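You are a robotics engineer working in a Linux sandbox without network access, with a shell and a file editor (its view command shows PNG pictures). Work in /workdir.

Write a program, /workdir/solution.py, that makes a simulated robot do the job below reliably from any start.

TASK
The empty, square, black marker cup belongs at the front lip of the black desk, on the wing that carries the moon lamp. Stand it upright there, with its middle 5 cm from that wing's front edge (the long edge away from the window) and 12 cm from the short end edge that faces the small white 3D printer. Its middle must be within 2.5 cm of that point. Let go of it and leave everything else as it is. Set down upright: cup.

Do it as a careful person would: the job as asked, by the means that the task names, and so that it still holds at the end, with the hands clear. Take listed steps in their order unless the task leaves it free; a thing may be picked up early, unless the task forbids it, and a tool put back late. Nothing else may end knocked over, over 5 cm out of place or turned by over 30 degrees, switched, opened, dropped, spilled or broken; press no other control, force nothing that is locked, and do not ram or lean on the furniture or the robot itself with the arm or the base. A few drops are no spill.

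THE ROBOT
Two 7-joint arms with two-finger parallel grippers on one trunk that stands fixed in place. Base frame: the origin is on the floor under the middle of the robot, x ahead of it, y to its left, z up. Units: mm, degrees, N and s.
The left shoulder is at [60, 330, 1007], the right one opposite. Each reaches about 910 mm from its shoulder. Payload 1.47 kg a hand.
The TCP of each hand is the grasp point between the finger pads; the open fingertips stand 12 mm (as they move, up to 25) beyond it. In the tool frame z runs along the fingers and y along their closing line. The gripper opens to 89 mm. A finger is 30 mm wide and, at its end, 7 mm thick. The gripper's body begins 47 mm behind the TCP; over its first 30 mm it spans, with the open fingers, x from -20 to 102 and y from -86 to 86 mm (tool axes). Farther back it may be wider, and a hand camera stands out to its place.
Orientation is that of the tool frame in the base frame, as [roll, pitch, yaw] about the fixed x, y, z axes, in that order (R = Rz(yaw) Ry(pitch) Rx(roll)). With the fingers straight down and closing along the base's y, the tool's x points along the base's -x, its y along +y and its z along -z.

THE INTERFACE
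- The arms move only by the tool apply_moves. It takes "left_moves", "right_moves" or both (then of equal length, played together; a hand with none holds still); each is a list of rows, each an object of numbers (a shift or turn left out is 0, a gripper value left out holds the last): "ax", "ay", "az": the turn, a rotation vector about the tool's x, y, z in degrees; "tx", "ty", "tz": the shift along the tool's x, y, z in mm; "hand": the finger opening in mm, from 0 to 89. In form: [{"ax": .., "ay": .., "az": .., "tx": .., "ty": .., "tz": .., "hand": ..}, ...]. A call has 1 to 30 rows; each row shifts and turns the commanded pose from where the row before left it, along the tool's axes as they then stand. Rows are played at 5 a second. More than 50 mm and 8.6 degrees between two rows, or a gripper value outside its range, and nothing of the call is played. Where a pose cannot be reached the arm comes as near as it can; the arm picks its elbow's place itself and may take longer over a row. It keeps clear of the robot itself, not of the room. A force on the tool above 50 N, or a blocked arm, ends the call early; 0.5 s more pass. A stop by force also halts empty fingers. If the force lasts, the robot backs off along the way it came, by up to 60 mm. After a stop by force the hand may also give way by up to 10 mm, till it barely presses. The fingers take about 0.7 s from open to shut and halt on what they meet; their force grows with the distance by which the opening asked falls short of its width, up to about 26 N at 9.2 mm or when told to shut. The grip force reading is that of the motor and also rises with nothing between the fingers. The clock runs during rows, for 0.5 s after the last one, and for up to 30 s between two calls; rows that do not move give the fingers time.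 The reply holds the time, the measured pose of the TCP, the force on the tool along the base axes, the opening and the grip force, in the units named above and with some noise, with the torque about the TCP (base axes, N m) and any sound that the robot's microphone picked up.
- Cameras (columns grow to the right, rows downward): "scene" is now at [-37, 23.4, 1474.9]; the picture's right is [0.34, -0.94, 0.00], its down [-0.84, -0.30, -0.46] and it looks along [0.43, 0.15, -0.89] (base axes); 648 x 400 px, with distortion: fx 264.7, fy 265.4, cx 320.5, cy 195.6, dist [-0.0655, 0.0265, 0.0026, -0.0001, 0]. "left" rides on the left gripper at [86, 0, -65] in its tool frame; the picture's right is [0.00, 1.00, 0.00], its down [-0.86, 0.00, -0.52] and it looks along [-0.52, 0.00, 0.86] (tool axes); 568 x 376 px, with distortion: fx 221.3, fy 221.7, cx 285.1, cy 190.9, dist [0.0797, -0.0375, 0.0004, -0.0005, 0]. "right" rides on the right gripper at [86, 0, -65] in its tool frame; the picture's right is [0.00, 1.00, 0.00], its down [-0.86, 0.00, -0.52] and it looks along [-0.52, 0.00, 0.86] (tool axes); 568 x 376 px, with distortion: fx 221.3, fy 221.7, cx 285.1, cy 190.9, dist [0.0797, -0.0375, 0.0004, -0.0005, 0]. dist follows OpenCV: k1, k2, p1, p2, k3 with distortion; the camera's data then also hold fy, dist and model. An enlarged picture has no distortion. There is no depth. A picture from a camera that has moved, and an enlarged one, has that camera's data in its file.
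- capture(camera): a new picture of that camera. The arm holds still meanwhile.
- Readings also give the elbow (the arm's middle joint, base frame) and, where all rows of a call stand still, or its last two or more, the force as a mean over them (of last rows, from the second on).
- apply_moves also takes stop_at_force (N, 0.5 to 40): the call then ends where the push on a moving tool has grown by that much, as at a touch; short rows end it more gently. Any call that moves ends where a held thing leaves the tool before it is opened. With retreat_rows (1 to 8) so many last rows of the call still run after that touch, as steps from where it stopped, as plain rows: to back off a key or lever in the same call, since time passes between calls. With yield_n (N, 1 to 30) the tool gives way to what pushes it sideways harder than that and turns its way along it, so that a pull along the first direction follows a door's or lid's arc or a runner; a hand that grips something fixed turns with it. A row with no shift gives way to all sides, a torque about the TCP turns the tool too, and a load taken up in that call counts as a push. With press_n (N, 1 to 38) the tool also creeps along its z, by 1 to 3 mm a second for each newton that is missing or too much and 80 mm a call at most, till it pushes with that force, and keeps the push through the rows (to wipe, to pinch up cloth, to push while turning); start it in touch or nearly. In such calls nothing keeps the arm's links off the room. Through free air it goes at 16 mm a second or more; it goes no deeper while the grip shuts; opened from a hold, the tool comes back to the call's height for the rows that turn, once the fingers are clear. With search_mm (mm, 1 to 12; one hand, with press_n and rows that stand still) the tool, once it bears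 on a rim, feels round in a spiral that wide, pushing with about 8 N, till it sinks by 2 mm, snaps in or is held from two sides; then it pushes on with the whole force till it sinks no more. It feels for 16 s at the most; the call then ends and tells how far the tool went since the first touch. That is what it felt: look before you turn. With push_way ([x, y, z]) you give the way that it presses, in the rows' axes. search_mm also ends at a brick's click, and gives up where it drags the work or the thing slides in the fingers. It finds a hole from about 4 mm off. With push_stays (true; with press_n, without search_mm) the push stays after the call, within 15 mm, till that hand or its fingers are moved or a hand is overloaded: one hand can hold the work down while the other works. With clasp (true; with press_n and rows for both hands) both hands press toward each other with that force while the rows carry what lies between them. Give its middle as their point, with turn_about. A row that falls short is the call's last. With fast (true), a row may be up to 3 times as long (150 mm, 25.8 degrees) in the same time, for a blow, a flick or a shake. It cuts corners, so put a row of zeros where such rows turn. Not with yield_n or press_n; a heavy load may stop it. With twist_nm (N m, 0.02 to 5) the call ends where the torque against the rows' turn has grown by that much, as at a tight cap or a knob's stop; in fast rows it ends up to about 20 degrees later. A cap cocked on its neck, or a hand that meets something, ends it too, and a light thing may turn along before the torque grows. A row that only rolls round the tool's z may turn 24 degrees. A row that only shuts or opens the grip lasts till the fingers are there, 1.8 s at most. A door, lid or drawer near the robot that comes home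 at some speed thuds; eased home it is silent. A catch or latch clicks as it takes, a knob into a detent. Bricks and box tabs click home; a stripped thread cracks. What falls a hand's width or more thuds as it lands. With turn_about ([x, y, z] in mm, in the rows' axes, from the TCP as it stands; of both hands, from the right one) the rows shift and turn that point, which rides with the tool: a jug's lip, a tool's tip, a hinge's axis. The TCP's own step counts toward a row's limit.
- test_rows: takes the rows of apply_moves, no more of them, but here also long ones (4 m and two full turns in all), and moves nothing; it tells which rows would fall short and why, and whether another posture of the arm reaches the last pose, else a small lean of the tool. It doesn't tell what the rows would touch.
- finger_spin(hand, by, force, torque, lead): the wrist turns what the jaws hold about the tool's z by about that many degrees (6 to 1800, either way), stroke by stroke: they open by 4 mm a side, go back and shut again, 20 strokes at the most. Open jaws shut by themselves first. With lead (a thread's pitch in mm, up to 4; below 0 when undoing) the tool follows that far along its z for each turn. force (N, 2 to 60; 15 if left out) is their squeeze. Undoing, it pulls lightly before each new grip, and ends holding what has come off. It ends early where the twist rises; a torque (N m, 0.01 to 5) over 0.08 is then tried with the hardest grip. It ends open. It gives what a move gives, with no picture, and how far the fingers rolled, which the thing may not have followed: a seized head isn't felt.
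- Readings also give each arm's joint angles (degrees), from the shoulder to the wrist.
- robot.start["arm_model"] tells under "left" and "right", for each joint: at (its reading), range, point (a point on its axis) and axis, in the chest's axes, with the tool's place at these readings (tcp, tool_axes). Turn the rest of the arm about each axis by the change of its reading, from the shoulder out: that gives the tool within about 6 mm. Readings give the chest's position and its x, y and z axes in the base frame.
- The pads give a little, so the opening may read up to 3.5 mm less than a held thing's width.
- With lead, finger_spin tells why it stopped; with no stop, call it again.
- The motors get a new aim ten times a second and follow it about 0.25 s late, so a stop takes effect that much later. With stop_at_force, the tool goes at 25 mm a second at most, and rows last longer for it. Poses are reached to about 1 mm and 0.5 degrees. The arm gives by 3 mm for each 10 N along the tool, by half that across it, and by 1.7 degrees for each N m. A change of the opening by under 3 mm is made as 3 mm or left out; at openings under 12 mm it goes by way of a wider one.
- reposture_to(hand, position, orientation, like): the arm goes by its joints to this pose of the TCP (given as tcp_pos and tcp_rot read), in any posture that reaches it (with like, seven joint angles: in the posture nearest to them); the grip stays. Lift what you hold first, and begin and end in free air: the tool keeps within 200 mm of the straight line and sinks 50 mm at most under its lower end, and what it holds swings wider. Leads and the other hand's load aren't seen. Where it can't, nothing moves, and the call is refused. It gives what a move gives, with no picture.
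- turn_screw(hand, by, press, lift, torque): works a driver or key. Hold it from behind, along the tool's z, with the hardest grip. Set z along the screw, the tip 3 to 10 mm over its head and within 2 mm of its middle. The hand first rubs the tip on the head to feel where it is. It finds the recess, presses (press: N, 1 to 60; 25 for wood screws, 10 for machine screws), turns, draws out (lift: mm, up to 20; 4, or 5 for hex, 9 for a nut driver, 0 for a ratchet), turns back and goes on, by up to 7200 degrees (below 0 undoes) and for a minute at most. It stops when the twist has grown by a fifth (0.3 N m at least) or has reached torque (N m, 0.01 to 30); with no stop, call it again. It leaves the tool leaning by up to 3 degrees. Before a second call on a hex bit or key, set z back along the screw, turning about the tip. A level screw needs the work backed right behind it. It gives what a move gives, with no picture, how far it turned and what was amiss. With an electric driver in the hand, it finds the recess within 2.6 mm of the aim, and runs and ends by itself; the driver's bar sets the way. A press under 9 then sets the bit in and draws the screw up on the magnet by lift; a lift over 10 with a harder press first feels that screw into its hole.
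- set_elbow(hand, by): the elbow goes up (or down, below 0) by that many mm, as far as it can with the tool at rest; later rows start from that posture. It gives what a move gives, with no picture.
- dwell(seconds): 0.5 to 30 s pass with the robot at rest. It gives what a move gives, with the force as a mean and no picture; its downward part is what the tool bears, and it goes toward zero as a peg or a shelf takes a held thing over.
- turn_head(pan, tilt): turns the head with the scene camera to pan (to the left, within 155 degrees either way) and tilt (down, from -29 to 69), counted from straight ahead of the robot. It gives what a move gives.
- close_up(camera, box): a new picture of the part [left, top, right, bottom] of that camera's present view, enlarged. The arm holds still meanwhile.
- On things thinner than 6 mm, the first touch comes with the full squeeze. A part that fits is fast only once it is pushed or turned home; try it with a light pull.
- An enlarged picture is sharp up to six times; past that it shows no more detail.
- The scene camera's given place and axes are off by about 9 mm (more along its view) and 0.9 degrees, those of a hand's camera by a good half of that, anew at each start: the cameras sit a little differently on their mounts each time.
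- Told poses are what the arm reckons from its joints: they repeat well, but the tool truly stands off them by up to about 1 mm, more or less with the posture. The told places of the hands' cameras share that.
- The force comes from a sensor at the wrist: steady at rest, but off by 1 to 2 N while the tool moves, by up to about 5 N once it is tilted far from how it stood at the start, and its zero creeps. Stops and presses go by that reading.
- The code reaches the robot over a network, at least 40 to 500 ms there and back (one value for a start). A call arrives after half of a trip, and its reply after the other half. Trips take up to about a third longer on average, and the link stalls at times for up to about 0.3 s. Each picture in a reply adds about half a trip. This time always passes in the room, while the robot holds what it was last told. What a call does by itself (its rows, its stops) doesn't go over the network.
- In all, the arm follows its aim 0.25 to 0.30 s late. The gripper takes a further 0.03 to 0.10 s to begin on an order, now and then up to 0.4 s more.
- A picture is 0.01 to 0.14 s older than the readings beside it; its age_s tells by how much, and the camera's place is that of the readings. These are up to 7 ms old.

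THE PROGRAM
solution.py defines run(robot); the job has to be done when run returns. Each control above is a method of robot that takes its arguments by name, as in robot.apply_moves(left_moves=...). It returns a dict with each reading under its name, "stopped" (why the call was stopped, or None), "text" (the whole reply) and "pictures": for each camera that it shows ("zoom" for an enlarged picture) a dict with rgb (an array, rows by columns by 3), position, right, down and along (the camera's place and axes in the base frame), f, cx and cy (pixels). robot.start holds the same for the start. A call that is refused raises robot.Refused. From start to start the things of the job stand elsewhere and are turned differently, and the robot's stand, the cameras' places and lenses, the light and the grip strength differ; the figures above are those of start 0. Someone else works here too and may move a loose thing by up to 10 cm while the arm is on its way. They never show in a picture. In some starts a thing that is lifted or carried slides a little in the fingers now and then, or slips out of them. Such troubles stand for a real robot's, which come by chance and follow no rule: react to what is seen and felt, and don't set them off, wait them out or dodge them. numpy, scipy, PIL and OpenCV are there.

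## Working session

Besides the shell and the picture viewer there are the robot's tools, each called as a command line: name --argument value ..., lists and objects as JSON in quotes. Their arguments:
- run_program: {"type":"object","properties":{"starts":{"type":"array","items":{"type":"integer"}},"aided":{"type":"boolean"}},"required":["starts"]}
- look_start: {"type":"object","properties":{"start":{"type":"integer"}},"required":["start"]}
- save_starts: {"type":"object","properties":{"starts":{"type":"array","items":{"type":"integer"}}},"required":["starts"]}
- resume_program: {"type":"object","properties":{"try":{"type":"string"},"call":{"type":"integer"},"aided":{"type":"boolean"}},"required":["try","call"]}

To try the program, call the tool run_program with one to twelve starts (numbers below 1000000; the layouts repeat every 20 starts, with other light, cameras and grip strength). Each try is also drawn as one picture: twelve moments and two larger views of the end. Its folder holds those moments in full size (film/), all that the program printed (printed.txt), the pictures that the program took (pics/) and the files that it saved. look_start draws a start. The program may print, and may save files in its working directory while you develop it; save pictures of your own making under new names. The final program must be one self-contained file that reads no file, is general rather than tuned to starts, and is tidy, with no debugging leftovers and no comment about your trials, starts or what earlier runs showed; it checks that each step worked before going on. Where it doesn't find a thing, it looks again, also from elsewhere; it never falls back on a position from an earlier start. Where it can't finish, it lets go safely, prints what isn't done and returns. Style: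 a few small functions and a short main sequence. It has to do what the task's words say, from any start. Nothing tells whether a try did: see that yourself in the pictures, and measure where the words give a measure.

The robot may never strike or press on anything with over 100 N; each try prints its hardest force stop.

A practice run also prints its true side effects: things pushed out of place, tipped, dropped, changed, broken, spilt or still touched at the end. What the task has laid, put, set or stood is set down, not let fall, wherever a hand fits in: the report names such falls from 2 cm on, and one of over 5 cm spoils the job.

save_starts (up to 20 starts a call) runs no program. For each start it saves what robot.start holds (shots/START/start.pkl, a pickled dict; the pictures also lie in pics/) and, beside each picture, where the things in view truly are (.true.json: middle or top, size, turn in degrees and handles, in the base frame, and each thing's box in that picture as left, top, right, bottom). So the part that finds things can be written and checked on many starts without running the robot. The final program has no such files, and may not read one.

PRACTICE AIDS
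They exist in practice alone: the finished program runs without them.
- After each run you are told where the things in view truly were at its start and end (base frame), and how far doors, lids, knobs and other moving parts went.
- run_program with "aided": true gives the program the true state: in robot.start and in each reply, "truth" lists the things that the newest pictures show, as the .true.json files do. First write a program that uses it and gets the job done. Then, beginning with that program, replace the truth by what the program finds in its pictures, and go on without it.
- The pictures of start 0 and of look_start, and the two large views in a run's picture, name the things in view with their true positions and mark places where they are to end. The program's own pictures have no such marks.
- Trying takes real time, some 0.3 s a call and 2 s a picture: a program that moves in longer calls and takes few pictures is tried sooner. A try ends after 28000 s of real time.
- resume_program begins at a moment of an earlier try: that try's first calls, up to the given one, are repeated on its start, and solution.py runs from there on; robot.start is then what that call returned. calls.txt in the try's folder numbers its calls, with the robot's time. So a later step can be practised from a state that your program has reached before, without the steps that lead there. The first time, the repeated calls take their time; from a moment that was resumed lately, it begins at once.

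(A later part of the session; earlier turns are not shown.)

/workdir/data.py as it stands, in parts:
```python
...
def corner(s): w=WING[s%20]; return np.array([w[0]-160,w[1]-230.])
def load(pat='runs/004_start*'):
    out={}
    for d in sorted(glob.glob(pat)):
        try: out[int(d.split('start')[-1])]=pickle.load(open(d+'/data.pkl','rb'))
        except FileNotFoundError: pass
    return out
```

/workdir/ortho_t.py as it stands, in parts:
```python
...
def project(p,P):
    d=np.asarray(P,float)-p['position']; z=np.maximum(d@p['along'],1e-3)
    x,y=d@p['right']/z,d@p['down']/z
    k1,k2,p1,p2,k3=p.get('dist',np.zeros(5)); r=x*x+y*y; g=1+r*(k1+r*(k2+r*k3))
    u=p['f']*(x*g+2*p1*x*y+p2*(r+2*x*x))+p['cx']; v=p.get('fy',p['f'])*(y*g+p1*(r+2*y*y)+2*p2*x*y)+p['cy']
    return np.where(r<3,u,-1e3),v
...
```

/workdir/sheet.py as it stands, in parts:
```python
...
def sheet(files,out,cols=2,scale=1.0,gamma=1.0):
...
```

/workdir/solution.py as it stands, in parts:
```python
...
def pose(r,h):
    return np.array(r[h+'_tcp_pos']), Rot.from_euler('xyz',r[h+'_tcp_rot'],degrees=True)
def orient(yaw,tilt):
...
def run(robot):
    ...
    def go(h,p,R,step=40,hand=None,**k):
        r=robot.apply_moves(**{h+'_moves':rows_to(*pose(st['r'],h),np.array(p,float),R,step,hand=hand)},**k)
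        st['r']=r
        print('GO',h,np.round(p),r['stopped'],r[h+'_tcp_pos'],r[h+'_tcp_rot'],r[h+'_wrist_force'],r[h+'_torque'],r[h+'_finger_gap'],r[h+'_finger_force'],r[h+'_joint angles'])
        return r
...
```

View /workdir/pics/t.png

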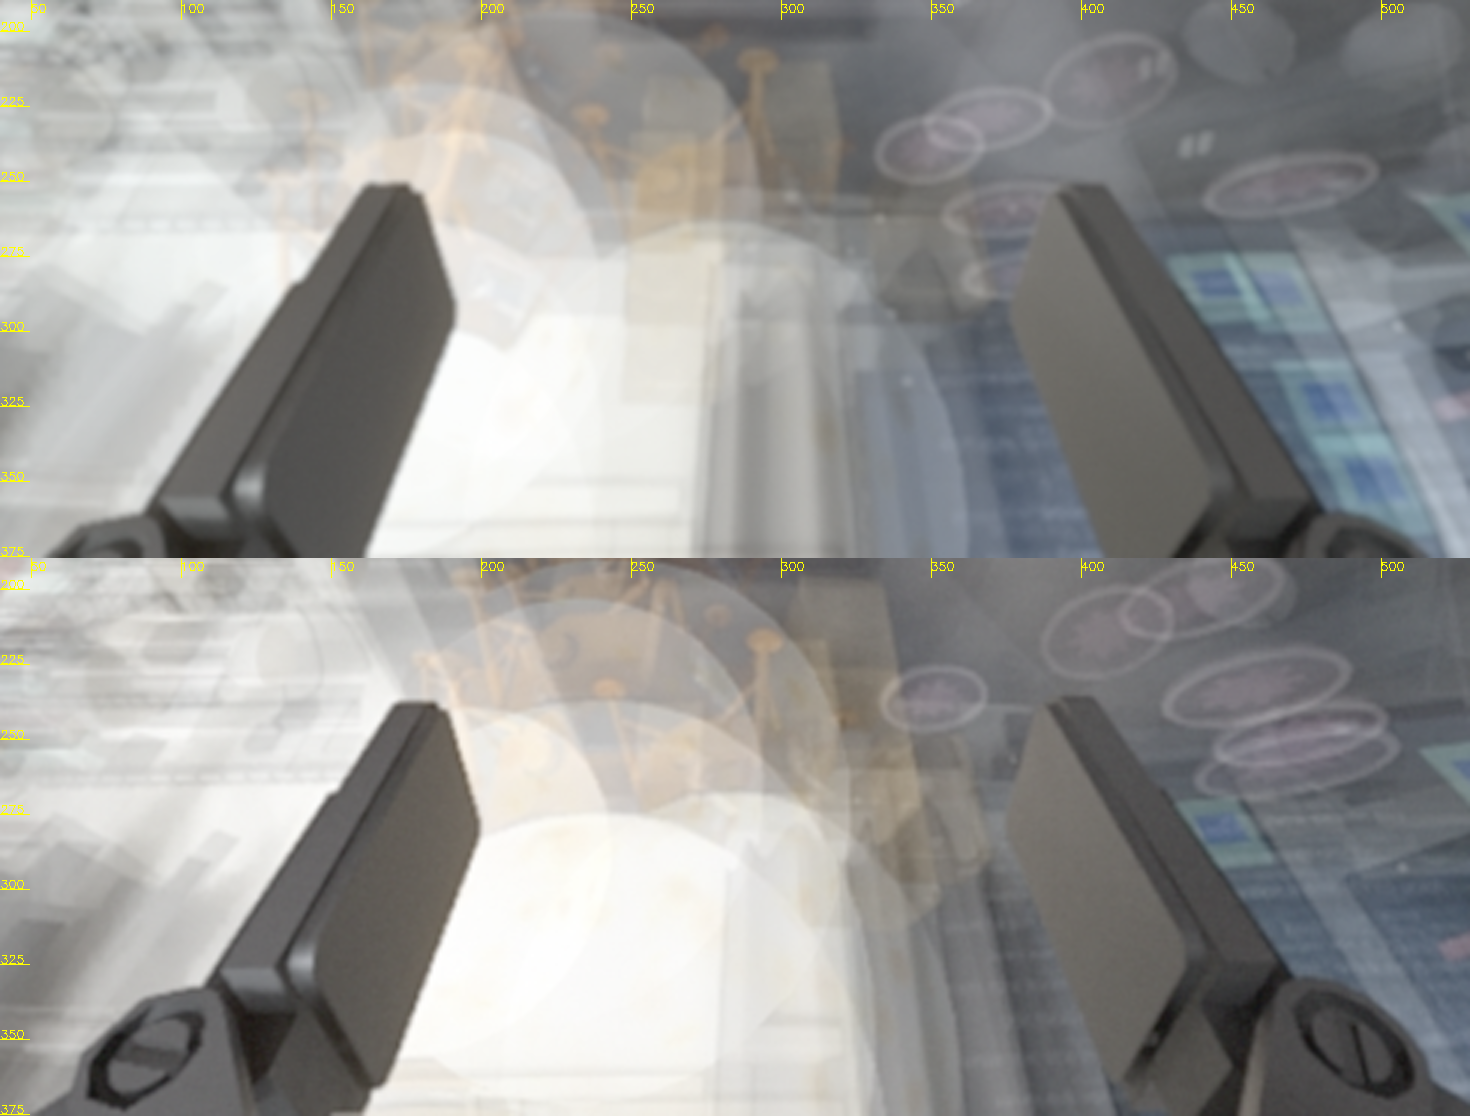

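```bash
cd /workdir && cat > vis.py <<'E'
import numpy as np, cv2
from scipy.spatial.transform import Rotation as Rot
DESK_Z=750.; CUP_W,CUP_H,WALL=75.,105.,2.5
def unit(deg):
    a=np.radians(deg); return np.stack([np.cos(a),np.sin(a),0*a],-1)
def project(p,P):
    d=P-p['position']; z=np.maximum(d@p['along'],1.)
    x,y=d@p['right']/z,d@p['down']/z
    k1,k2,p1,p2,k3=p.get('dist',np.zeros(5)); r=np.minimum(x*x+y*y,3.); g=1+r*(k1+r*(k2+r*k3))
    u=p['f']*(x*g+2*p1*x*y+p2*(r+2*x*x))+p['cx']; v=p.get('fy',p['f'])*(y*g+p1*(r+2*y*y)+2*p2*x*y)+p['cy']
    return np.stack([u,v],-1).astype(np.float32)
def sample(img,uv):
    flat=uv.reshape(-1,2); n=len(flat); pad=np.resize(flat,(n//1024+1,1024,2))
    out=cv2.remap(img,pad,None,cv2.INTER_LINEAR,borderMode=cv2.BORDER_REPLICATE)
    return out.reshape(-1,*img.shape[2:])[:n].reshape(*uv.shape[:-1],*img.shape[2:])
K=2.
def tones(p,blur):
    L=np.log(cv2.GaussianBlur(p['rgb'].astype(np.float32),(0,0),blur)+12)
    r,g,b=L.transpose(2,0,1)
    return np.dstack([(r+g+b)/3,K*(r-g),K*(b-g)])
TAU=.1;SD=1.
def edge_fit(p,A,B,blur,n=6):
    img=tones(p,blur)
    t=np.linspace(.12,.88,n)[:,None]
    uv=project(p,A[...,None,:]*(1-t)+B[...,None,:]*t)
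    d=uv[...,-1,:]-uv[...,0,:]
    d=(d*(blur+.3)/(np.linalg.norm(d,axis=-1,keepdims=True)+1e-6))[...,None,:]
    nrm=d[...,::-1]*np.float32([1,-1])
    across=sample(img,uv+nrm)-sample(img,uv-nrm)
    along=np.linalg.norm(sample(img,uv+d)-sample(img,uv-d),axis=-1).mean(-1)
    s=np.linalg.norm(across.mean(-2),axis=-1)
    return s/(s+TAU+SD*along)
def cup_edges(p,cups):
    base,yaw=cups[:,None,:3],cups[:,3:]+90*np.arange(4)
    out=unit(yaw); corner=out+np.roll(out,1,1)
    foot=base+corner*CUP_W/2; top=foot+[0,0,CUP_H]; mouth=top-corner*WALL
    face=((p['position']-base)*out).sum(-1)>CUP_W/2+3
    nxt=lambda a:np.roll(a,-1,1)
    A=np.concatenate([mouth,foot,foot],1);B=np.concatenate([nxt(mouth),nxt(foot),top],1)
    return A,B,np.concatenate([np.ones_like(face),face,face^np.roll(face,1,1)],1)
def cup_score(p,cups,blur,n=6):
    A,B,w=cup_edges(p,cups)
    return (edge_fit(p,A,B,blur,n)*w).sum(1)/w.sum(1)
def grid(centre,span,step):
    ax=[c+np.arange(-round(s/d),round(s/d)+1)*d for c,s,d in zip(centre,span,step)]
    return np.stack(np.meshgrid(*ax,indexing='ij'),-1).reshape(-1,len(ax))
def search(score,centre,span,step,blur=2.5,levels=5):
    step=np.array(step,float); free=np.array(span)>0
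    for i in range(levels):
        G=grid(centre,span,step); s=np.concatenate([score(g,blur) for g in np.array_split(G,len(G)//5000+1)]); centre=G[s.argmax()]
        step=step/2; span=3*step*free; blur=max(.7,blur*.65)
    return centre,s.max()
FINGER=np.array([(-15,0,-25),(-15,0,12),(15,0,12),(15,7,12),(15,7,-8)],float)
def finger_edges(p):
    one=FINGER+[0,p['gap']/2,0]; both=p['tcp']+p['R'].apply(np.vstack([one,one*[1,-1,1]])).reshape(2,-1,3)
    return both[:,:-1].reshape(-1,3),both[:,1:].reshape(-1,3)
def finger_score(ps,offs,blur):
    tot=0
    for p in ps:
        A,B=finger_edges(p); o=p['R'].apply(offs)[:,None]
        tot=tot+edge_fit(p,A-o,B-o,blur).mean(1)
    return tot/len(ps)
def calibrate(ps): return search(lambda g,b:finger_score(ps,g,b),(0,0,0),(22,16,24),(2,2,2))
def corrected(p,o): return dict(p,position=p['position']+p['R'].apply(o))
def view(d):
    h=d['cam']; r=d['r']
    if h=='scene': return d['pic']
    return dict(d['pic'],tcp=np.array(r[h+'_tcp_pos']),R=Rot.from_euler('xyz',r[h+'_tcp_rot'],degrees=True),gap=r[h+'_finger_gap'])
def canvas(p,S=2): return cv2.resize((255*(p['rgb'][:,:,::-1]/255.)**.7).astype(np.uint8),None,fx=S,fy=S,interpolation=cv2.INTER_CUBIC)
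def lines(p,im,A,B,col=(0,255,0)):
    S=im.shape[0]/p['rgb'].shape[0]
    for a,b in zip(A,B):
        t=np.linspace(0,1,9)[:,None]
        for q in project(p,a*(1-t)+b*t): cv2.circle(im,tuple(np.round((q+.5)*S-.5).astype(int).tolist()),1,col,-1)
    return im
def draw(p,c,im):
    A,B,w=cup_edges(p,np.array(c,float)[None]); return lines(p,im,A[w],B[w])
E
cat > t1.py <<'E'
from vis import *; from data import *; from sheet import *
np.set_printoptions(suppress=True,linewidth=200)
ims=[]
for s,D in load().items():
    L=[d for d in D if d['cam']=='left' and d['tag'] in('s1','s2','h180','h100')]
    o,sc=calibrate([view(d) for d in L])
    print(s,'mount',o.round(1),round(sc,2),'singles',[np.round(calibrate([view(d)])[0]-o).astype(int).tolist() for d in L])
    out=[]
    for d in D:
        if d['tag'] not in('h180','h100','h55','end'): continue
        t=d['truth']['pen cup']; c0=np.array([*t['centre'][:2],750,t['yaw']]); p=corrected(view(d),o)
        c,sc=search(lambda g,b:cup_score(p,g,b,10),c0+[1,2,1,1],(15,15,15,6),(3,3,3,3))
        out.append(f"{d['tag']} {(c-c0).round(1)} {sc:.2f}")
        if s in(21,27) and d['tag'] in('h100',): ims.append(lines(p,draw(p,c,canvas(p)),*finger_edges(p))[:,150:1000])
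    print('   ',' | '.join(out))
sheet(ims,'pics/t.png',2)
E
time python3 t1.py
```

```text
20 mount [-2.  -1.9 -3.4] 0.67 singles [[0, 0, 1], [0, 0, 0], [6, 3, -5], [0, 0, 0]]
    h180 [ 3.2 -1.  -5.8 -0.1] 0.66 | h100 [ 2.1 -0.1 -4.1 -0.3] 0.65 | h55 [ 3.2 -0.4 -3.1 -0.9] 0.65 | end [ 3.1  1.1 -4.6 -0.1] 0.64
21 mount [-3.8  9.4 -7.5] 0.69 singles [[0, 0, 0], [6, 4, -7], [0, 0, 0], [0, 0, 0]]
    h180 [ 1.4  1.2 -6.1 -1.4] 0.69 | h100 [ 1.8  1.4 -4.2 -0.7] 0.67 | h55 [ 4.6  2.  -4.2  0.6] 0.71 | end [ 2.7  1.2 -4.6 -0.1] 0.70
22 mount [ 0.5 -4.9  4.1] 0.68 singles [[1, -1, 0], [0, 0, -1], [0, 0, 0], [0, 0, 1]]
    h180 [ 2.1 -0.4 -5.  -0.1] 0.75 | h100 [ 2.3 -0.8 -4.1 -0.5] 0.73 | h55 [ 2.9 -0.6 -3.5  0.1] 0.71 | end [ 2.7  0.7 -3.5 -0.3] 0.69
23 mount [-5.4 -1.8  9.1] 0.55 singles [[0, 0, 0], [5, 3, -4], [-1, -1, -1], [0, 0, 1]]
    h180 [ 1.4 -0.1 -8.  -0.1] 0.67 | h100 [ 1.2  2.8 -3.9  0.4] 0.65 | h55 [ 2.3 -0.4 -2.9 -0.3] 0.71 | end [ 1.8 -0.2 -4.4  0.6] 0.68
24 mount [-1.8 -1.5  1.2] 0.63 singles [[0, 0, 0], [0, 0, 0], [6, 4, -5], [0, 0, 0]]
    h180 [ 4.6 -0.8 -6.7  0.4] 0.69 | h100 [ 4.  -0.1 -3.9  1.2] 0.66 | h55 [ 2.9 -0.2 -2.6  0.4] 0.69 | end [ 3.4 -1.2 -2.9  0.1] 0.67
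25 mount [ 2.8 -3.  -2.6] 0.7 singles [[0, 0, 0], [0, 0, 0], [0, 0, 0], [0, 0, 0]]
    h180 [ 2.3  1.8 -6.3  0.2] 0.72 | h100 [ 2.5  1.2 -4.2  0.2] 0.69 | h55 [ 2.9 -0.4 -3.3  0.1] 0.72 | end [ 2.9  0.9 -3.3  0.6] 0.67
26 mount [-1.5  3.4  2.5] 0.66 singles [[0, 0, 0], [0, 0, -1]]
    
27 mount [  2.6  -3.9 -10.1] 0.69 singles [[0, 0, 0], [0, 0, 0], [0, 0, 0], [0, 0, 0]]
    h180 [ 1.2  0.7 -6.5 -0.7] 0.68 | h100 [ 1.8  0.3 -4.6 -0.5] 0.68 | h55 [ 2.9  0.5 -3.3 -0.5] 0.72 | end [ 1.2 -0.1 -3.5  0.1] 0.64
28 mount [ 1.5 -7.  -8. ] 0.69 singles [[0, 0, 0], [0, 0, 0]]
    
29 mount [-2.1 -0.4  9. ] 0.68 singles [[0, 0, 0], [0, 0, 0], [0, 0, -1], [0, 0, 0]]
    h180 [ 3.2  0.3 -6.3 -0.5] 0.65 | h100 [ 3.6  0.9 -4.2 -1.2] 0.64 | h55 [ 2.7  0.1 -2.8 -0.1] 0.67 | end [ 2.9 -0.1 -4.1  0.2] 0.66
real	0m19.389s
user	0m18.762s
sys	0m2.635s
```

View /workdir/pics/t.png

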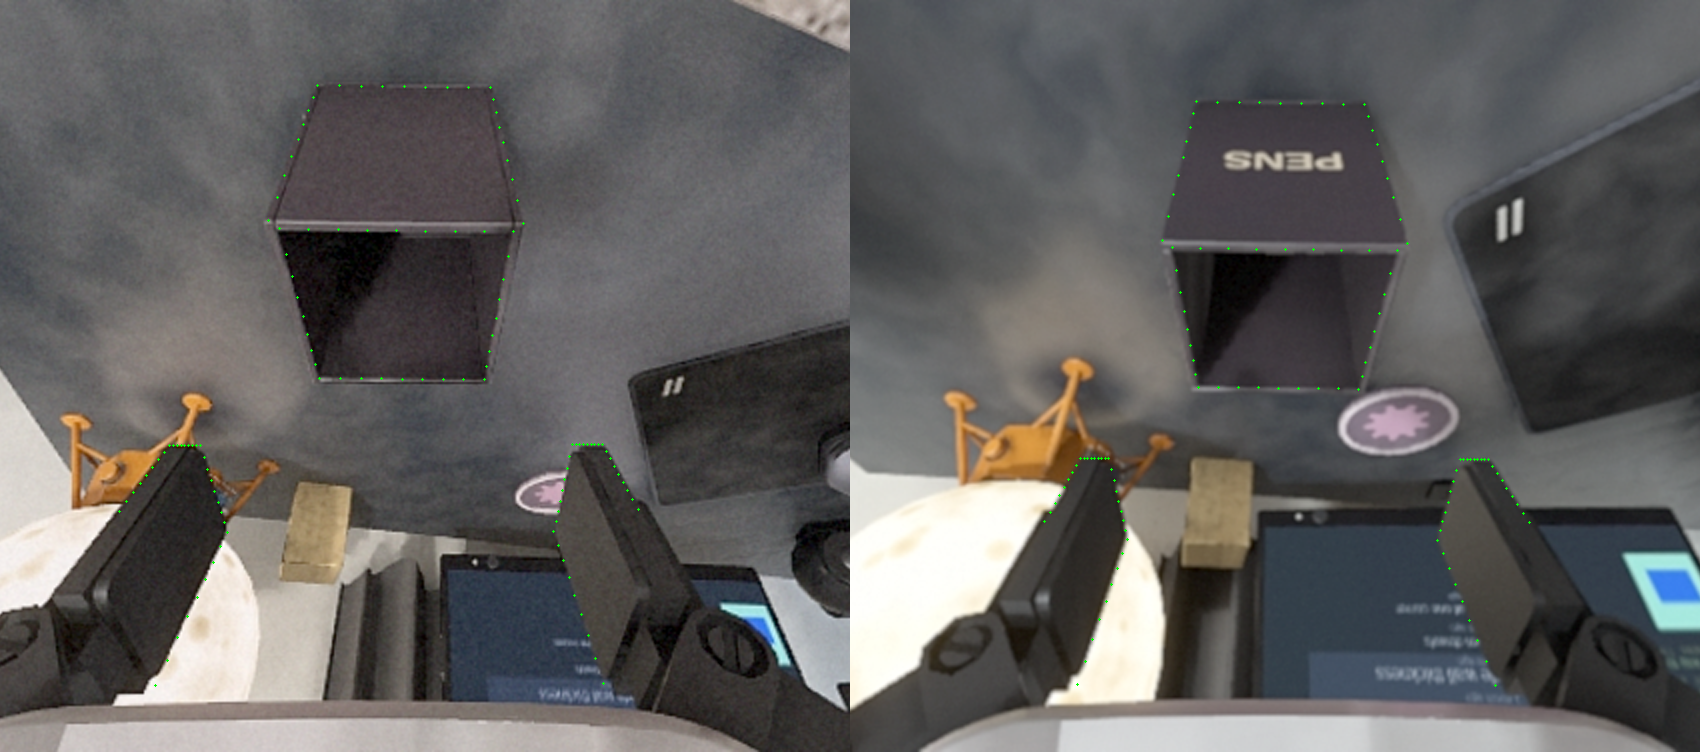

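```bash
cd /workdir && cat > t3.py <<'E'
import vis
from vis import *; from data import *
from scipy.optimize import minimize
np.set_printoptions(suppress=True,linewidth=200,precision=2)
DD=load(); cal={}
for s,D in DD.items():
    L=[view(d) for d in D if d['cam']=='left' and d['tag'] in('s1','s2','h180','h100')]
    cal[s]=(L,calibrate(L)[0])
# per-edge residual of finger model: shift each edge in tool y or z and find the peak
def peak(k,axis):
    ds=np.arange(-2.5,2.6,.25); tot=np.zeros(len(ds))
    for s,(L,o) in cal.items():
        for p in L:
            A,B=finger_edges(p); q=corrected(p,o)
            for side,sg in((0,1),(4,-1)):
                v=np.zeros(3); v[axis]=sg if axis==1 else 1
                sh=p['R'].apply(ds[:,None]*v)
                tot+=edge_fit(q,A[k+side]+sh,B[k+side]+sh,.7)
    return ds[tot.argmax()],round(tot.max()/2/sum(len(c[0]) for c in cal.values()),2)
print([peak(0,1),peak(1,1),peak(2,2),peak(3,1)])
for W in (2.5,3,3.5):
    vis.WALL=W; E={}
    for s,D in DD.items():
        for d in D:
            if d['tag'] not in('h180','h100','h55'): continue
            t=d['truth']['pen cup']; c0=np.array([*t['centre'][:2],750,t['yaw']]); p=corrected(view(d),cal[s][1])
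            c,sc=search(lambda g,b:cup_score(p,g,b,10),c0+[1,2,1,1],(9,9,9,6),(3,3,3,3))
            E.setdefault(d['tag'],[]).append([*(c-c0),sc*100])
    for k,v in E.items(): print(W,k,np.mean(v,0),np.std(v,0))
E
time python3 t3.py
```

```text
[(np.float64(0.0), np.float64(0.74)), (np.float64(-0.25), np.float64(0.67)), (np.float64(0.0), np.float64(0.58)), (np.float64(0.0), np.float64(0.67))]
2.5 h180 [ 2.43  0.22 -6.34 -0.29 68.95] [1.11 0.93 0.8  0.55 3.1 ]
2.5 h100 [ 2.41  0.71 -4.16 -0.17 67.26] [0.9  1.04 0.23 0.71 2.72]
2.5 h55 [ 3.04  0.05 -3.22 -0.08 69.61] [0.62 0.81 0.49 0.46 2.45]
3 h180 [ 1.96  0.2  -5.19 -0.1  69.43] [1.09 0.88 0.79 0.29 2.9 ]
3 h100 [ 1.96  0.69 -3.48 -0.01 67.65] [0.84 0.97 0.11 0.57 2.91]
3 h55 [ 2.55  0.08 -2.84  0.09 70.31] [1.02 0.63 0.65 0.46 2.6 ]
3.5 h180 [ 1.33  0.17 -3.9  -0.12 68.89] [1.12 0.79 0.63 0.35 2.56]
3.5 h100 [ 1.52  0.62 -2.96 -0.1  66.52] [0.75 0.96 0.2  0.6  3.16]
3.5 h55 [ 1.91  0.08 -2.47  0.16 69.74] [0.67 0.55 0.43 0.43 2.99]
real	0m23.169s
user	0m20.879s
sys	0m4.203s
```

```bash
cd /workdir && sed -i 's/CUP_W,CUP_H,WALL=75.,105.,2.5/CUP_W,CUP_H,WALL=75.,105.,3./' vis.py && cat >> vis.py <<'E'

THICK=25.; GLOBE_R=90.; GLOBE_H=196.
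def dark_side(p,P,inward,blur):
    """step from dark to light outward across points P"""
    img=tones(p,blur)[...,0]
    uv=project(p,P); d=project(p,P+inward)-uv
    d*=(blur+.5)/(np.linalg.norm(d,axis=-1,keepdims=True)+1e-6)
    h,w=img.shape
    seen=(uv>3).all(-1)&(uv<[w-4,h-4]).all(-1)
    step=sample(img,uv-d)-sample(img,uv+d)
    return seen*step/(np.abs(step)+.4)
def edge_score(ps,start,run,inward,length,blur):
    tot=0
    for p in ps:
        outside=((p['position']-start)*inward).sum(-1)<0
        P=(start-np.outer(outside,[0,0,THICK]))[:,None]+run[:,None]*np.arange(10,length,10.)[:,None]
        tot=tot+dark_side(p,P,inward[:,None],blur).mean(1)
    return tot/len(ps)
def corner_scores(ps,G,blur,front_len=650):
    c=np.c_[G[:,:2],np.full(len(G),DESK_Z)]; back,left=unit(G[:,2]),unit(G[:,2]+90)
    return edge_score(ps,c,left,back,front_len,blur),edge_score(ps,c,back,left,450,blur)
def find_corner(ps):
    f,_=search(lambda g,b:corner_scores(ps,g,b,800)[0],(600,-200,0),(300,0,30),(6,1,1.5),levels=1)
    ts=np.arange(-300,450,4.)[:,None]; G=f+ts*unit(f[2]+90)
    c=G[sum(corner_scores(ps,G,2)).argmax()]
    c,_=search(lambda g,b:sum(corner_scores(ps,g,b)),c,(16,16,3),(4,4,.5),levels=4)
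    return c,np.ravel(corner_scores(ps,c[None],1))
def globe_score(ps,G,blur):
    tot=0
    c=np.c_[G[:,:2],np.full(len(G),DESK_Z+GLOBE_H)] if G.shape[1]==2 else G[:,:3]
    r=GLOBE_R if G.shape[1]<4 else G[:,3:]
    for p in ps:
        ray=c-p['position']; D=np.linalg.norm(ray,axis=1,keepdims=True); ray/=D
        a=np.cross(ray,[0,0,1]); a/=np.linalg.norm(a,axis=1,keepdims=True)
        out=unit(np.arange(0,360,9.))@np.stack([a,np.cross(ray,a),ray],1)
        R=r/np.sqrt(np.maximum(1-(r/D)**2,.1))
        tot=tot+dark_side(p,c[:,None]+R[:,None]*out,out,blur).mean(1)
    return tot/len(ps)
E
cat > t4.py <<'E'
import vis,time
from vis import *; from data import *
np.set_printoptions(suppress=True,linewidth=200,precision=2)
DD=load(); S={}
for s,D in DD.items():
    V={}
    for h in('left','right'):
        L=[view(d) for d in D if d['cam']==h and d['tag'] in('s1','s2','h180','h100')]
        V[h]=calibrate(L)[0]
    S[s]=([corrected(view(d),V[d['cam']]) for d in D if d['tag']in('s1','s2') and d['cam']!='scene'],D[3]['truth'])
pickle.dump(S,open('surv.pkl','wb'))
for T in (18,25,32):
  vis.THICK=T; E=[]
  for s,(ps,tr) in S.items():
    t=time.time(); row=[]
    for sub in (ps[:1],ps[1:2],ps[2:],ps[:2]):
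        c,sc=find_corner(sub); row.append(c-[*corner(s),0])
    E.append(row)
    if T==25: print(s,*[r.round(1) for r in row],sc,round(time.time()-t,1))
  print(T,np.median(E,0).round(1).tolist())
for s,(ps,tr) in S.items():
    if 'moon lamp' in tr:
        l=tr['moon lamp']['centre']
        g,sc=search(lambda g,b:globe_score(ps,g,b),(l[0],l[1],946,90),(12,12,16,12),(4,4,4,4))
        g2,sc2=search(lambda g,b:globe_score(ps[:2],g,b),corner(s)+300,(300,300),(8,8),3)
        print(s,(g-[l[0],l[1],0,0]).round(1),round(sc,2),(g2-l[:2]).round(1),round(sc2,2))
E
time python3 t4.py
```

```text
18 [[-6.7, 2.3, -0.7], [-102.2, 4.7, -17.8], [-3.8, 0.2, -1.0], [-8.6, -1.3, -0.8]]
20 [-5.4  2.4 -0.8] [-109.    -3.8  -14.8] [  0.  184.5  -0.2] [-7.1 -0.5 -0.8] [0.13 0.31] 0.7
21 [14.5 -0.1  1.6] [-99.6  -5.1 -16.3] [  0.  -17.5   0. ] [-74.5   1.5   0.5] [0.14 0.24] 0.7
22 [-16.2  10.5  -1.9] [310.4  93.2 -22.4] [-24.6   4.   -2.9] [299.8  72.1 -23.5] [0.17 0.18] 0.7
23 [ 6.4 -5.1  0.9] [-94.2  -9.3 -14.8] [ 286.5 -158.5  -16. ] [-69.2 -35.5   1. ] [0.17 0.21] 0.7
24 [-1.   1.  -0.3] [-135.9  -85.   -18.2] [  6.3 -11.    0.6] [-2.   2.5 -0.4] [0.13 0.31] 0.7
25 [-21.7  17.9  -2.1] [-144.2   37.   -24.8] [-25.3   3.9  -2.4] [259.6  66.7 -26.2] [0.17 0.16] 0.7
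26 [-10.6  -0.6  -1.9] [-111.8   17.   -18.8] [-4.  -7.5 -1.2] [-6.6 -1.6 -1.5] [0.15 0.41] 0.7
27 [417.   17.3  -8.5] [340.9  76.  -18.1] [-4.1  6.  -0.2] [413.5  16.3  -8.4] [0.13 0.22] 0.8
28 [-34.3   1.6   3.6] [-64.3 -59.4  -6.9] [-164.8   72.3  -23.3] [-36.2 -13.5   0.8] [0.16 0.34] 0.7
29 [7.5 0.  0.3] [-105.3   12.7  -17.8] [-3.5 -3.5 -0.8] [ 8.  -4.5  0.1] [0.16 0.34] 0.8
25 [[-3.2, 1.3, -0.6], [-102.5, 4.4, -17.9], [-3.8, 0.2, -1.0], [-4.3, 0.5, -0.6]]
32 [[-2.2, 2.0, -0.7], [-104.8, 8.5, -17.7], [-3.8, -0.0, -1.0], [-3.3, 2.7, -1.2]]
20 [ -2.    0.8 925.2 109. ] 0.37 [-55.  -12.5] 0.17
21 [ -0.8   2.  923.  109. ] 0.33 [-68.5  27.5] 0.16
22 [ -1.   -0.2 924.5 109. ] 0.38 [ 59.  117.5] 0.13
23 [ -1.8  -0.5 925.2 109. ] 0.34 [-62.5  22.5] 0.15
24 [ -4.8  -0.8 933.5 109.8] 0.23 [155.   28.5] 0.1
25 [ -0.8   1.5 923.8 110. ] 0.26 [ 78. 421.] 0.14
26 [ -5.8  -2.8 931.8 107.5] 0.32 [-54.  -22.5] 0.15
27 [ -9.5   1.5 925.8 106.8] 0.31 [-69.5  29. ] 0.18
29 [ -4.5  -0.5 931.  108.5] 0.29 [-52. -16.] 0.16
real	0m30.472s
user	0m27.120s
sys	0m4.348s
```

```bash
cd /workdir && python3 - <<'E'
import re
s=open('vis.py').read()
s=s.replace("GLOBE_R=90.; GLOBE_H=196.","GLOBE_R=108.; GLOBE_H=178.")
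a=s.index("def edge_score("); b=s.index("def corner_scores")
s=s[:a]+'''def plain(p,P):
    L=tones(p,1.)[...,0]
    rough=cv2.GaussianBlur(np.hypot(*np.gradient(L)),(0,0),2)
    m=np.exp(-(rough/.06)**2)/(1+np.exp((L-np.log(125))*8))
    m[[0,-1]]=m[:,[0,-1]]=0
    return sample(m.astype(np.float32),project(p,P))
def edge_score(ps,start,run,inward,length,blur):
    tot=0
    for p in ps:
        outside=((p['position']-start)*inward).sum(-1)<0
        P=start[:,None]+run[:,None]*np.arange(0,length+1,50.)[:,None]
        Q=P-np.outer(outside,[0,0,THICK])[:,None]
        mid=(P[:,1:]+P[:,:-1])/2
        inside=plain(p,mid[:,:,None]+inward[:,None,None]*np.array([[20.],[40.],[60.]])).mean(-1)
        tot=tot+(edge_fit(p,Q[:,:-1],Q[:,1:],blur)*inside).mean(1)
    return tot/len(ps)
'''+s[b:]
open('vis.py','w').write(s)
E
cat > t4.py <<'E'
import vis,time
from vis import *; from data import *
np.set_printoptions(suppress=True,linewidth=200,precision=2)
S=pickle.load(open('surv.pkl','rb'))
for T in (12,18,25,32):
  vis.THICK=T; E=[]
  for s,(ps,tr) in S.items():
    t=time.time(); row=[]
    for sub in (ps[:1],ps[1:2],ps[2:],ps[:2]):
        c,sc=find_corner(sub); row.append(c-[*corner(s),0])
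    E.append(row)
    if T==25: print(s,*[r.round(1) for r in row],sc,round(time.time()-t,1))
  print(T,np.median(E,0).round(1).tolist())
for s,(ps,tr) in S.items():
    l=tr.get('moon lamp',{'centre':[0,0]})['centre']
    g2,sc2=search(lambda g,b:globe_score(ps[:2],g,b),corner(s)+300,(300,300),(8,8),3)
    print(s,(g2-l[:2]).round(1),round(sc2,2),end='; ')
E
time python3 t4.py
```

```text
12 [[-2.5, 3.0, 0.1], [-0.5, -1.5, -0.4], [0.3, -4.0, 0.1], [-1.8, -0.5, -0.0]]
18 [[-0.8, 2.8, 0.2], [1.2, -1.0, -0.3], [0.3, -0.8, 0.1], [0.8, -1.0, 0.1]]
20 [ 1.   1.  -0.2] [  7.  -12.5   1.3] [  1.5 310.    0. ] [ 0.5  0.  -0.3] [0.4 0.4] 1.5
21 [0.  4.  0.1] [ 1.  -3.5 -0.5] [0.  3.  0.2] [2.  1.  0.3] [0.39 0.44] 1.5
22 [ 0.5  5.5 -0.3] [ 3.  -1.   0.2] [-0.5 -4.5 -0.4] [ 2.   1.5 -0.1] [0.5  0.39] 1.4
23 [ 1.5 -4.   0.2] [6.9 0.5 0.1] [179.5   1.4 -29.2] [ 1.5 -3.5  0.2] [0.39 0.53] 1.5
24 [6.  0.5 0.3] [ 6.  -5.  -0.4] [  5.5 -11.5   0.5] [ 7.5 -3.5  0.1] [0.4  0.43] 1.5
25 [2.  8.5 0.4] [ 0.9 -4.5 -0.4] [-0.5 -3.5  0.1] [ 2.5 -2.5  0.2] [0.47 0.31] 1.5
26 [ 9.5 -6.5  0.1] [ 4.   0.5 -0.3] [  0.7 -10.5  -0.6] [ 3.5 -3.5 -0.4] [0.42 0.46] 1.5
27 [2.5 7.  0.3] [3.5 0.5 0.2] [-4.   5.5 -0.2] [3.5 2.5 0.2] [0.51 0.58] 1.5
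28 [-3.5 11.5 -0.1] [14.4 -3.5 -0.8] [-1.5 -5.   0.1] [-5.   0.5 -1.7] [0.54 0.3 ] 1.4
29 [9.  1.  0.4] [ 3.5  0.  -0.6] [ 1.  -5.5 -0.3] [6.5 0.  0. ] [0.4 0.5] 1.5
25 [[1.8, 2.5, 0.2], [3.8, -2.2, -0.3], [0.3, -4.0, -0.1], [2.2, 0.0, 0.0]]
32 [[4.5, 2.2, 0.2], [6.0, -1.3, -0.4], [0.8, -4.0, 0.0], [4.5, -0.5, -0.2]]
20 [-6.5  1. ] 0.38; 21 [-10.   2.] 0.25; 22 [-6.   0.5] 0.34; 23 [-7. -1.] 0.31; 24 [0.5 1. ] 0.21; 25 [-7. -2.] 0.19; 26 [-2. -4.] 0.26; 27 [-5.5  2. ] 0.22; 28 [1019.   -41.5] 0.23; 29 [-2. -1.] 0.25; 
real	1m0.798s
user	0m57.461s
sys	0m5.777s
```

```bash
cd /workdir && sed -i 's/^THICK=25./THICK=18./' vis.py && cat > t5.py <<'E'
import vis,time
from vis import *; from data import *
np.set_printoptions(suppress=True,linewidth=200,precision=2)
S=pickle.load(open('surv.pkl','rb'))
def cands(ps,c,k=6):
    f=lambda g,b,n=6: sum(cup_score(p,g,b,n) for p in ps)/len(ps)
    G=grid((c[0]+260,c[1]+340,750,0),(220,300,0,45),(7,7,1,15)); G=G[G[:,3]<44]
    s=np.concatenate([f(g,2.5,3) for g in np.array_split(G,10)]); out=[]
    for i in range(k):
        g=G[s.argmax()]; s0=s.max(); s[np.linalg.norm(G[:,:2]-g[:2],axis=1)<30]=0
        out.append((*search(f,g,(8,8,0,12),(4,4,1,4),1.6,3),s0))
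    return out
for s,(ps,tr) in S.items():
    t=tr['pen cup']; row=[]
    for sub in (ps[:1],ps[1:2],ps[2:],ps[:2]):
        t0=time.time(); C=cands(sub,corner(s))
        d=[np.linalg.norm(c[0][:2]-t['centre'][:2]) for c in C]; good=[i for i in range(len(C)) if d[i]<20]; bad=[c[1] for c,x in zip(C,d) if x>=20]
        row.append(f"rank {good[0]} e{d[good[0]]:.0f} {C[good[0]][1]:.2f}/{max(bad):.2f}" if good else 'MISS')
    print(s,' | '.join(row),round(time.time()-t0,1))
E
time python3 t5.py
```

```text
20 rank 1 e2 0.60/0.52 | rank 0 e4 0.67/0.47 | rank 0 e1 0.75/0.47 | rank 0 e2 0.58/0.44 0.8
21 rank 0 e6 0.63/0.50 | rank 0 e5 0.65/0.50 | rank 0 e3 0.61/0.48 | rank 0 e6 0.52/0.41 0.8
22 rank 0 e4 0.74/0.48 | rank 0 e1 0.69/0.48 | rank 0 e1 0.73/0.60 | rank 0 e1 0.69/0.45 0.8
23 rank 0 e3 0.63/0.52 | rank 0 e2 0.69/0.46 | rank 0 e2 0.76/0.43 | rank 0 e3 0.66/0.42 0.8
24 rank 0 e5 0.68/0.47 | rank 0 e7 0.68/0.46 | rank 0 e4 0.64/0.49 | rank 0 e6 0.66/0.42 0.7
25 rank 0 e6 0.63/0.48 | rank 0 e4 0.70/0.47 | rank 0 e3 0.69/0.53 | rank 0 e2 0.53/0.41 0.7
26 rank 0 e6 0.65/0.47 | rank 0 e1 0.67/0.47 | rank 0 e4 0.60/0.57 | rank 0 e4 0.60/0.43 0.8
27 rank 0 e5 0.68/0.56 | rank 0 e1 0.71/0.51 | rank 0 e4 0.68/0.53 | rank 0 e1 0.66/0.44 0.8
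28 rank 0 e7 0.64/0.44 | rank 2 e6 0.56/0.49 | rank 0 e5 0.67/0.53 | rank 1 e6 0.44/0.39 0.9
29 MISS | rank 1 e6 0.67/0.48 | rank 1 e3 0.72/0.50 | rank 1 e4 0.55/0.43 0.9
real	0m20.453s
user	0m18.191s
sys	0m3.522s
```

```bash
cd /workdir && cat >> vis.py <<'E'
def startviews(s):
    out=[]
    for h in('left','right'):
        p=view(dict(cam=h,r=s,pic=s['pictures'][h])); out.append(corrected(p,calibrate([p])[0]))
    return out
E
cat > t6.py <<'E'
import vis,time,os
from vis import *; from data import *
np.set_printoptions(suppress=True,linewidth=200,precision=2)
S=pickle.load(open('surv.pkl','rb'))
if not os.path.exists('st.pkl'):
    T={}
    for i in range(20):
        th={}
        for c in ['scene','left','right']:
            for t in json.load(open(f'shots/{i}/pics/000_{c}.true.json'))['things']: th.setdefault(t['name'],t)
        T[i]=(startviews(pickle.load(open(f'shots/{i}/start.pkl','rb'))),th)
    pickle.dump(T,open('st.pkl','wb'))
S.update(pickle.load(open('st.pkl','rb')))
for s,(ps,tr) in S.items():
    t=tr['pen cup']; c=corner(s); row=[]
    for p in ps:
        img=tones(p,1.5)
        desk=np.median(sample(img,project(p,grid((c[0]+150,c[1]+230,750),(130,200,0),(10,10,1)))),0)
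        P=grid((*t['centre'][:2],805),(18,18,40),(18,18,20))
        v=sample(img,project(p,P))-desk
        row.append(np.median(v,0))
    print(s,*row)
E
time python3 t6.py
```

```text
20 [-0.85  0.17  0.  ] [-0.38  0.22  0.05] [-1.41  0.16 -0.12]
21 [-0.67  0.19  0.03] [-0.21  0.25  0.01] [-1.39  0.15 -0.07]
22 [-0.49  0.22 -0.01] [-0.75  0.2   0.01] [-1.19  0.2  -0.04]
23 [-0.77  0.17 -0.  ] [-0.43  0.26  0.04] [-1.37  0.15 -0.11]
24 [-0.78  0.21 -0.02] [-0.74  0.23  0.01] [-1.28  0.21 -0.06]
25 [-0.35  0.22  0.04] [-0.53  0.2   0.06] [-1.31  0.18 -0.03]
26 [-0.32  0.21  0.04] [-0.45  0.22  0.09] [-1.42  0.16 -0.09]
27 [-0.57  0.25  0.01] [-0.69  0.21  0.05] [-0.88  0.21  0.04]
28 [-0.24  0.23  0.04] [-0.39  0.21  0.06] [-0.42  0.21  0.09]
29 [-0.96  0.16 -0.02] [-0.38  0.23  0.03] [-1.43  0.14 -0.13]
0 [-0.51  0.19  0.02] [-0.37  0.21  0.1 ]
1 [-0.47  0.22  0.07] [-0.23  0.23  0.07]
2 [-0.66  0.27 -0.  ] [-0.64  0.17 -0.1 ]
3 [-0.96  0.21 -0.01] [-0.68  0.24  0.02]
4 [-1.27  0.21  0.05] [-0.5   0.21 -0.01]
5 [-0.17  0.22  0.02] [-0.31  0.18  0.09]
6 [-0.24  0.17  0.03] [-0.39  0.19  0.08]
7 [-0.48  0.21  0.06] [-0.6   0.21  0.03]
8 [-0.22  0.18  0.07] [-0.7   0.03 -0.05]
9 [-0.71  0.16  0.  ] [-0.35  0.18  0.13]
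10 [-0.8   0.23  0.02] [-0.63  0.25  0.03]
11 [-0.13  0.19  0.03] [-0.32  0.19  0.07]
12 [-0.23  0.22  0.07] [-0.37  0.24  0.06]
13 [-0.32  0.25  0.05] [-0.34  0.22  0.03]
14 [-0.35  0.24  0.03] [-0.43  0.26  0.11]
15 [-0.09  0.23  0.12] [-0.24  0.16  0.12]
16 [-0.27  0.22  0.06] [-0.53  0.2   0.08]
17 [-0.68  0.21  0.06] [-0.8   0.15 -0.01]
18 [-0.33  0.25  0.06] [-0.45  0.27  0.06]
19 [-0.16  0.22  0.05] [-0.24  0.15  0.08]
real	0m4.175s
user	0m3.946s
sys	0m0.707s
```

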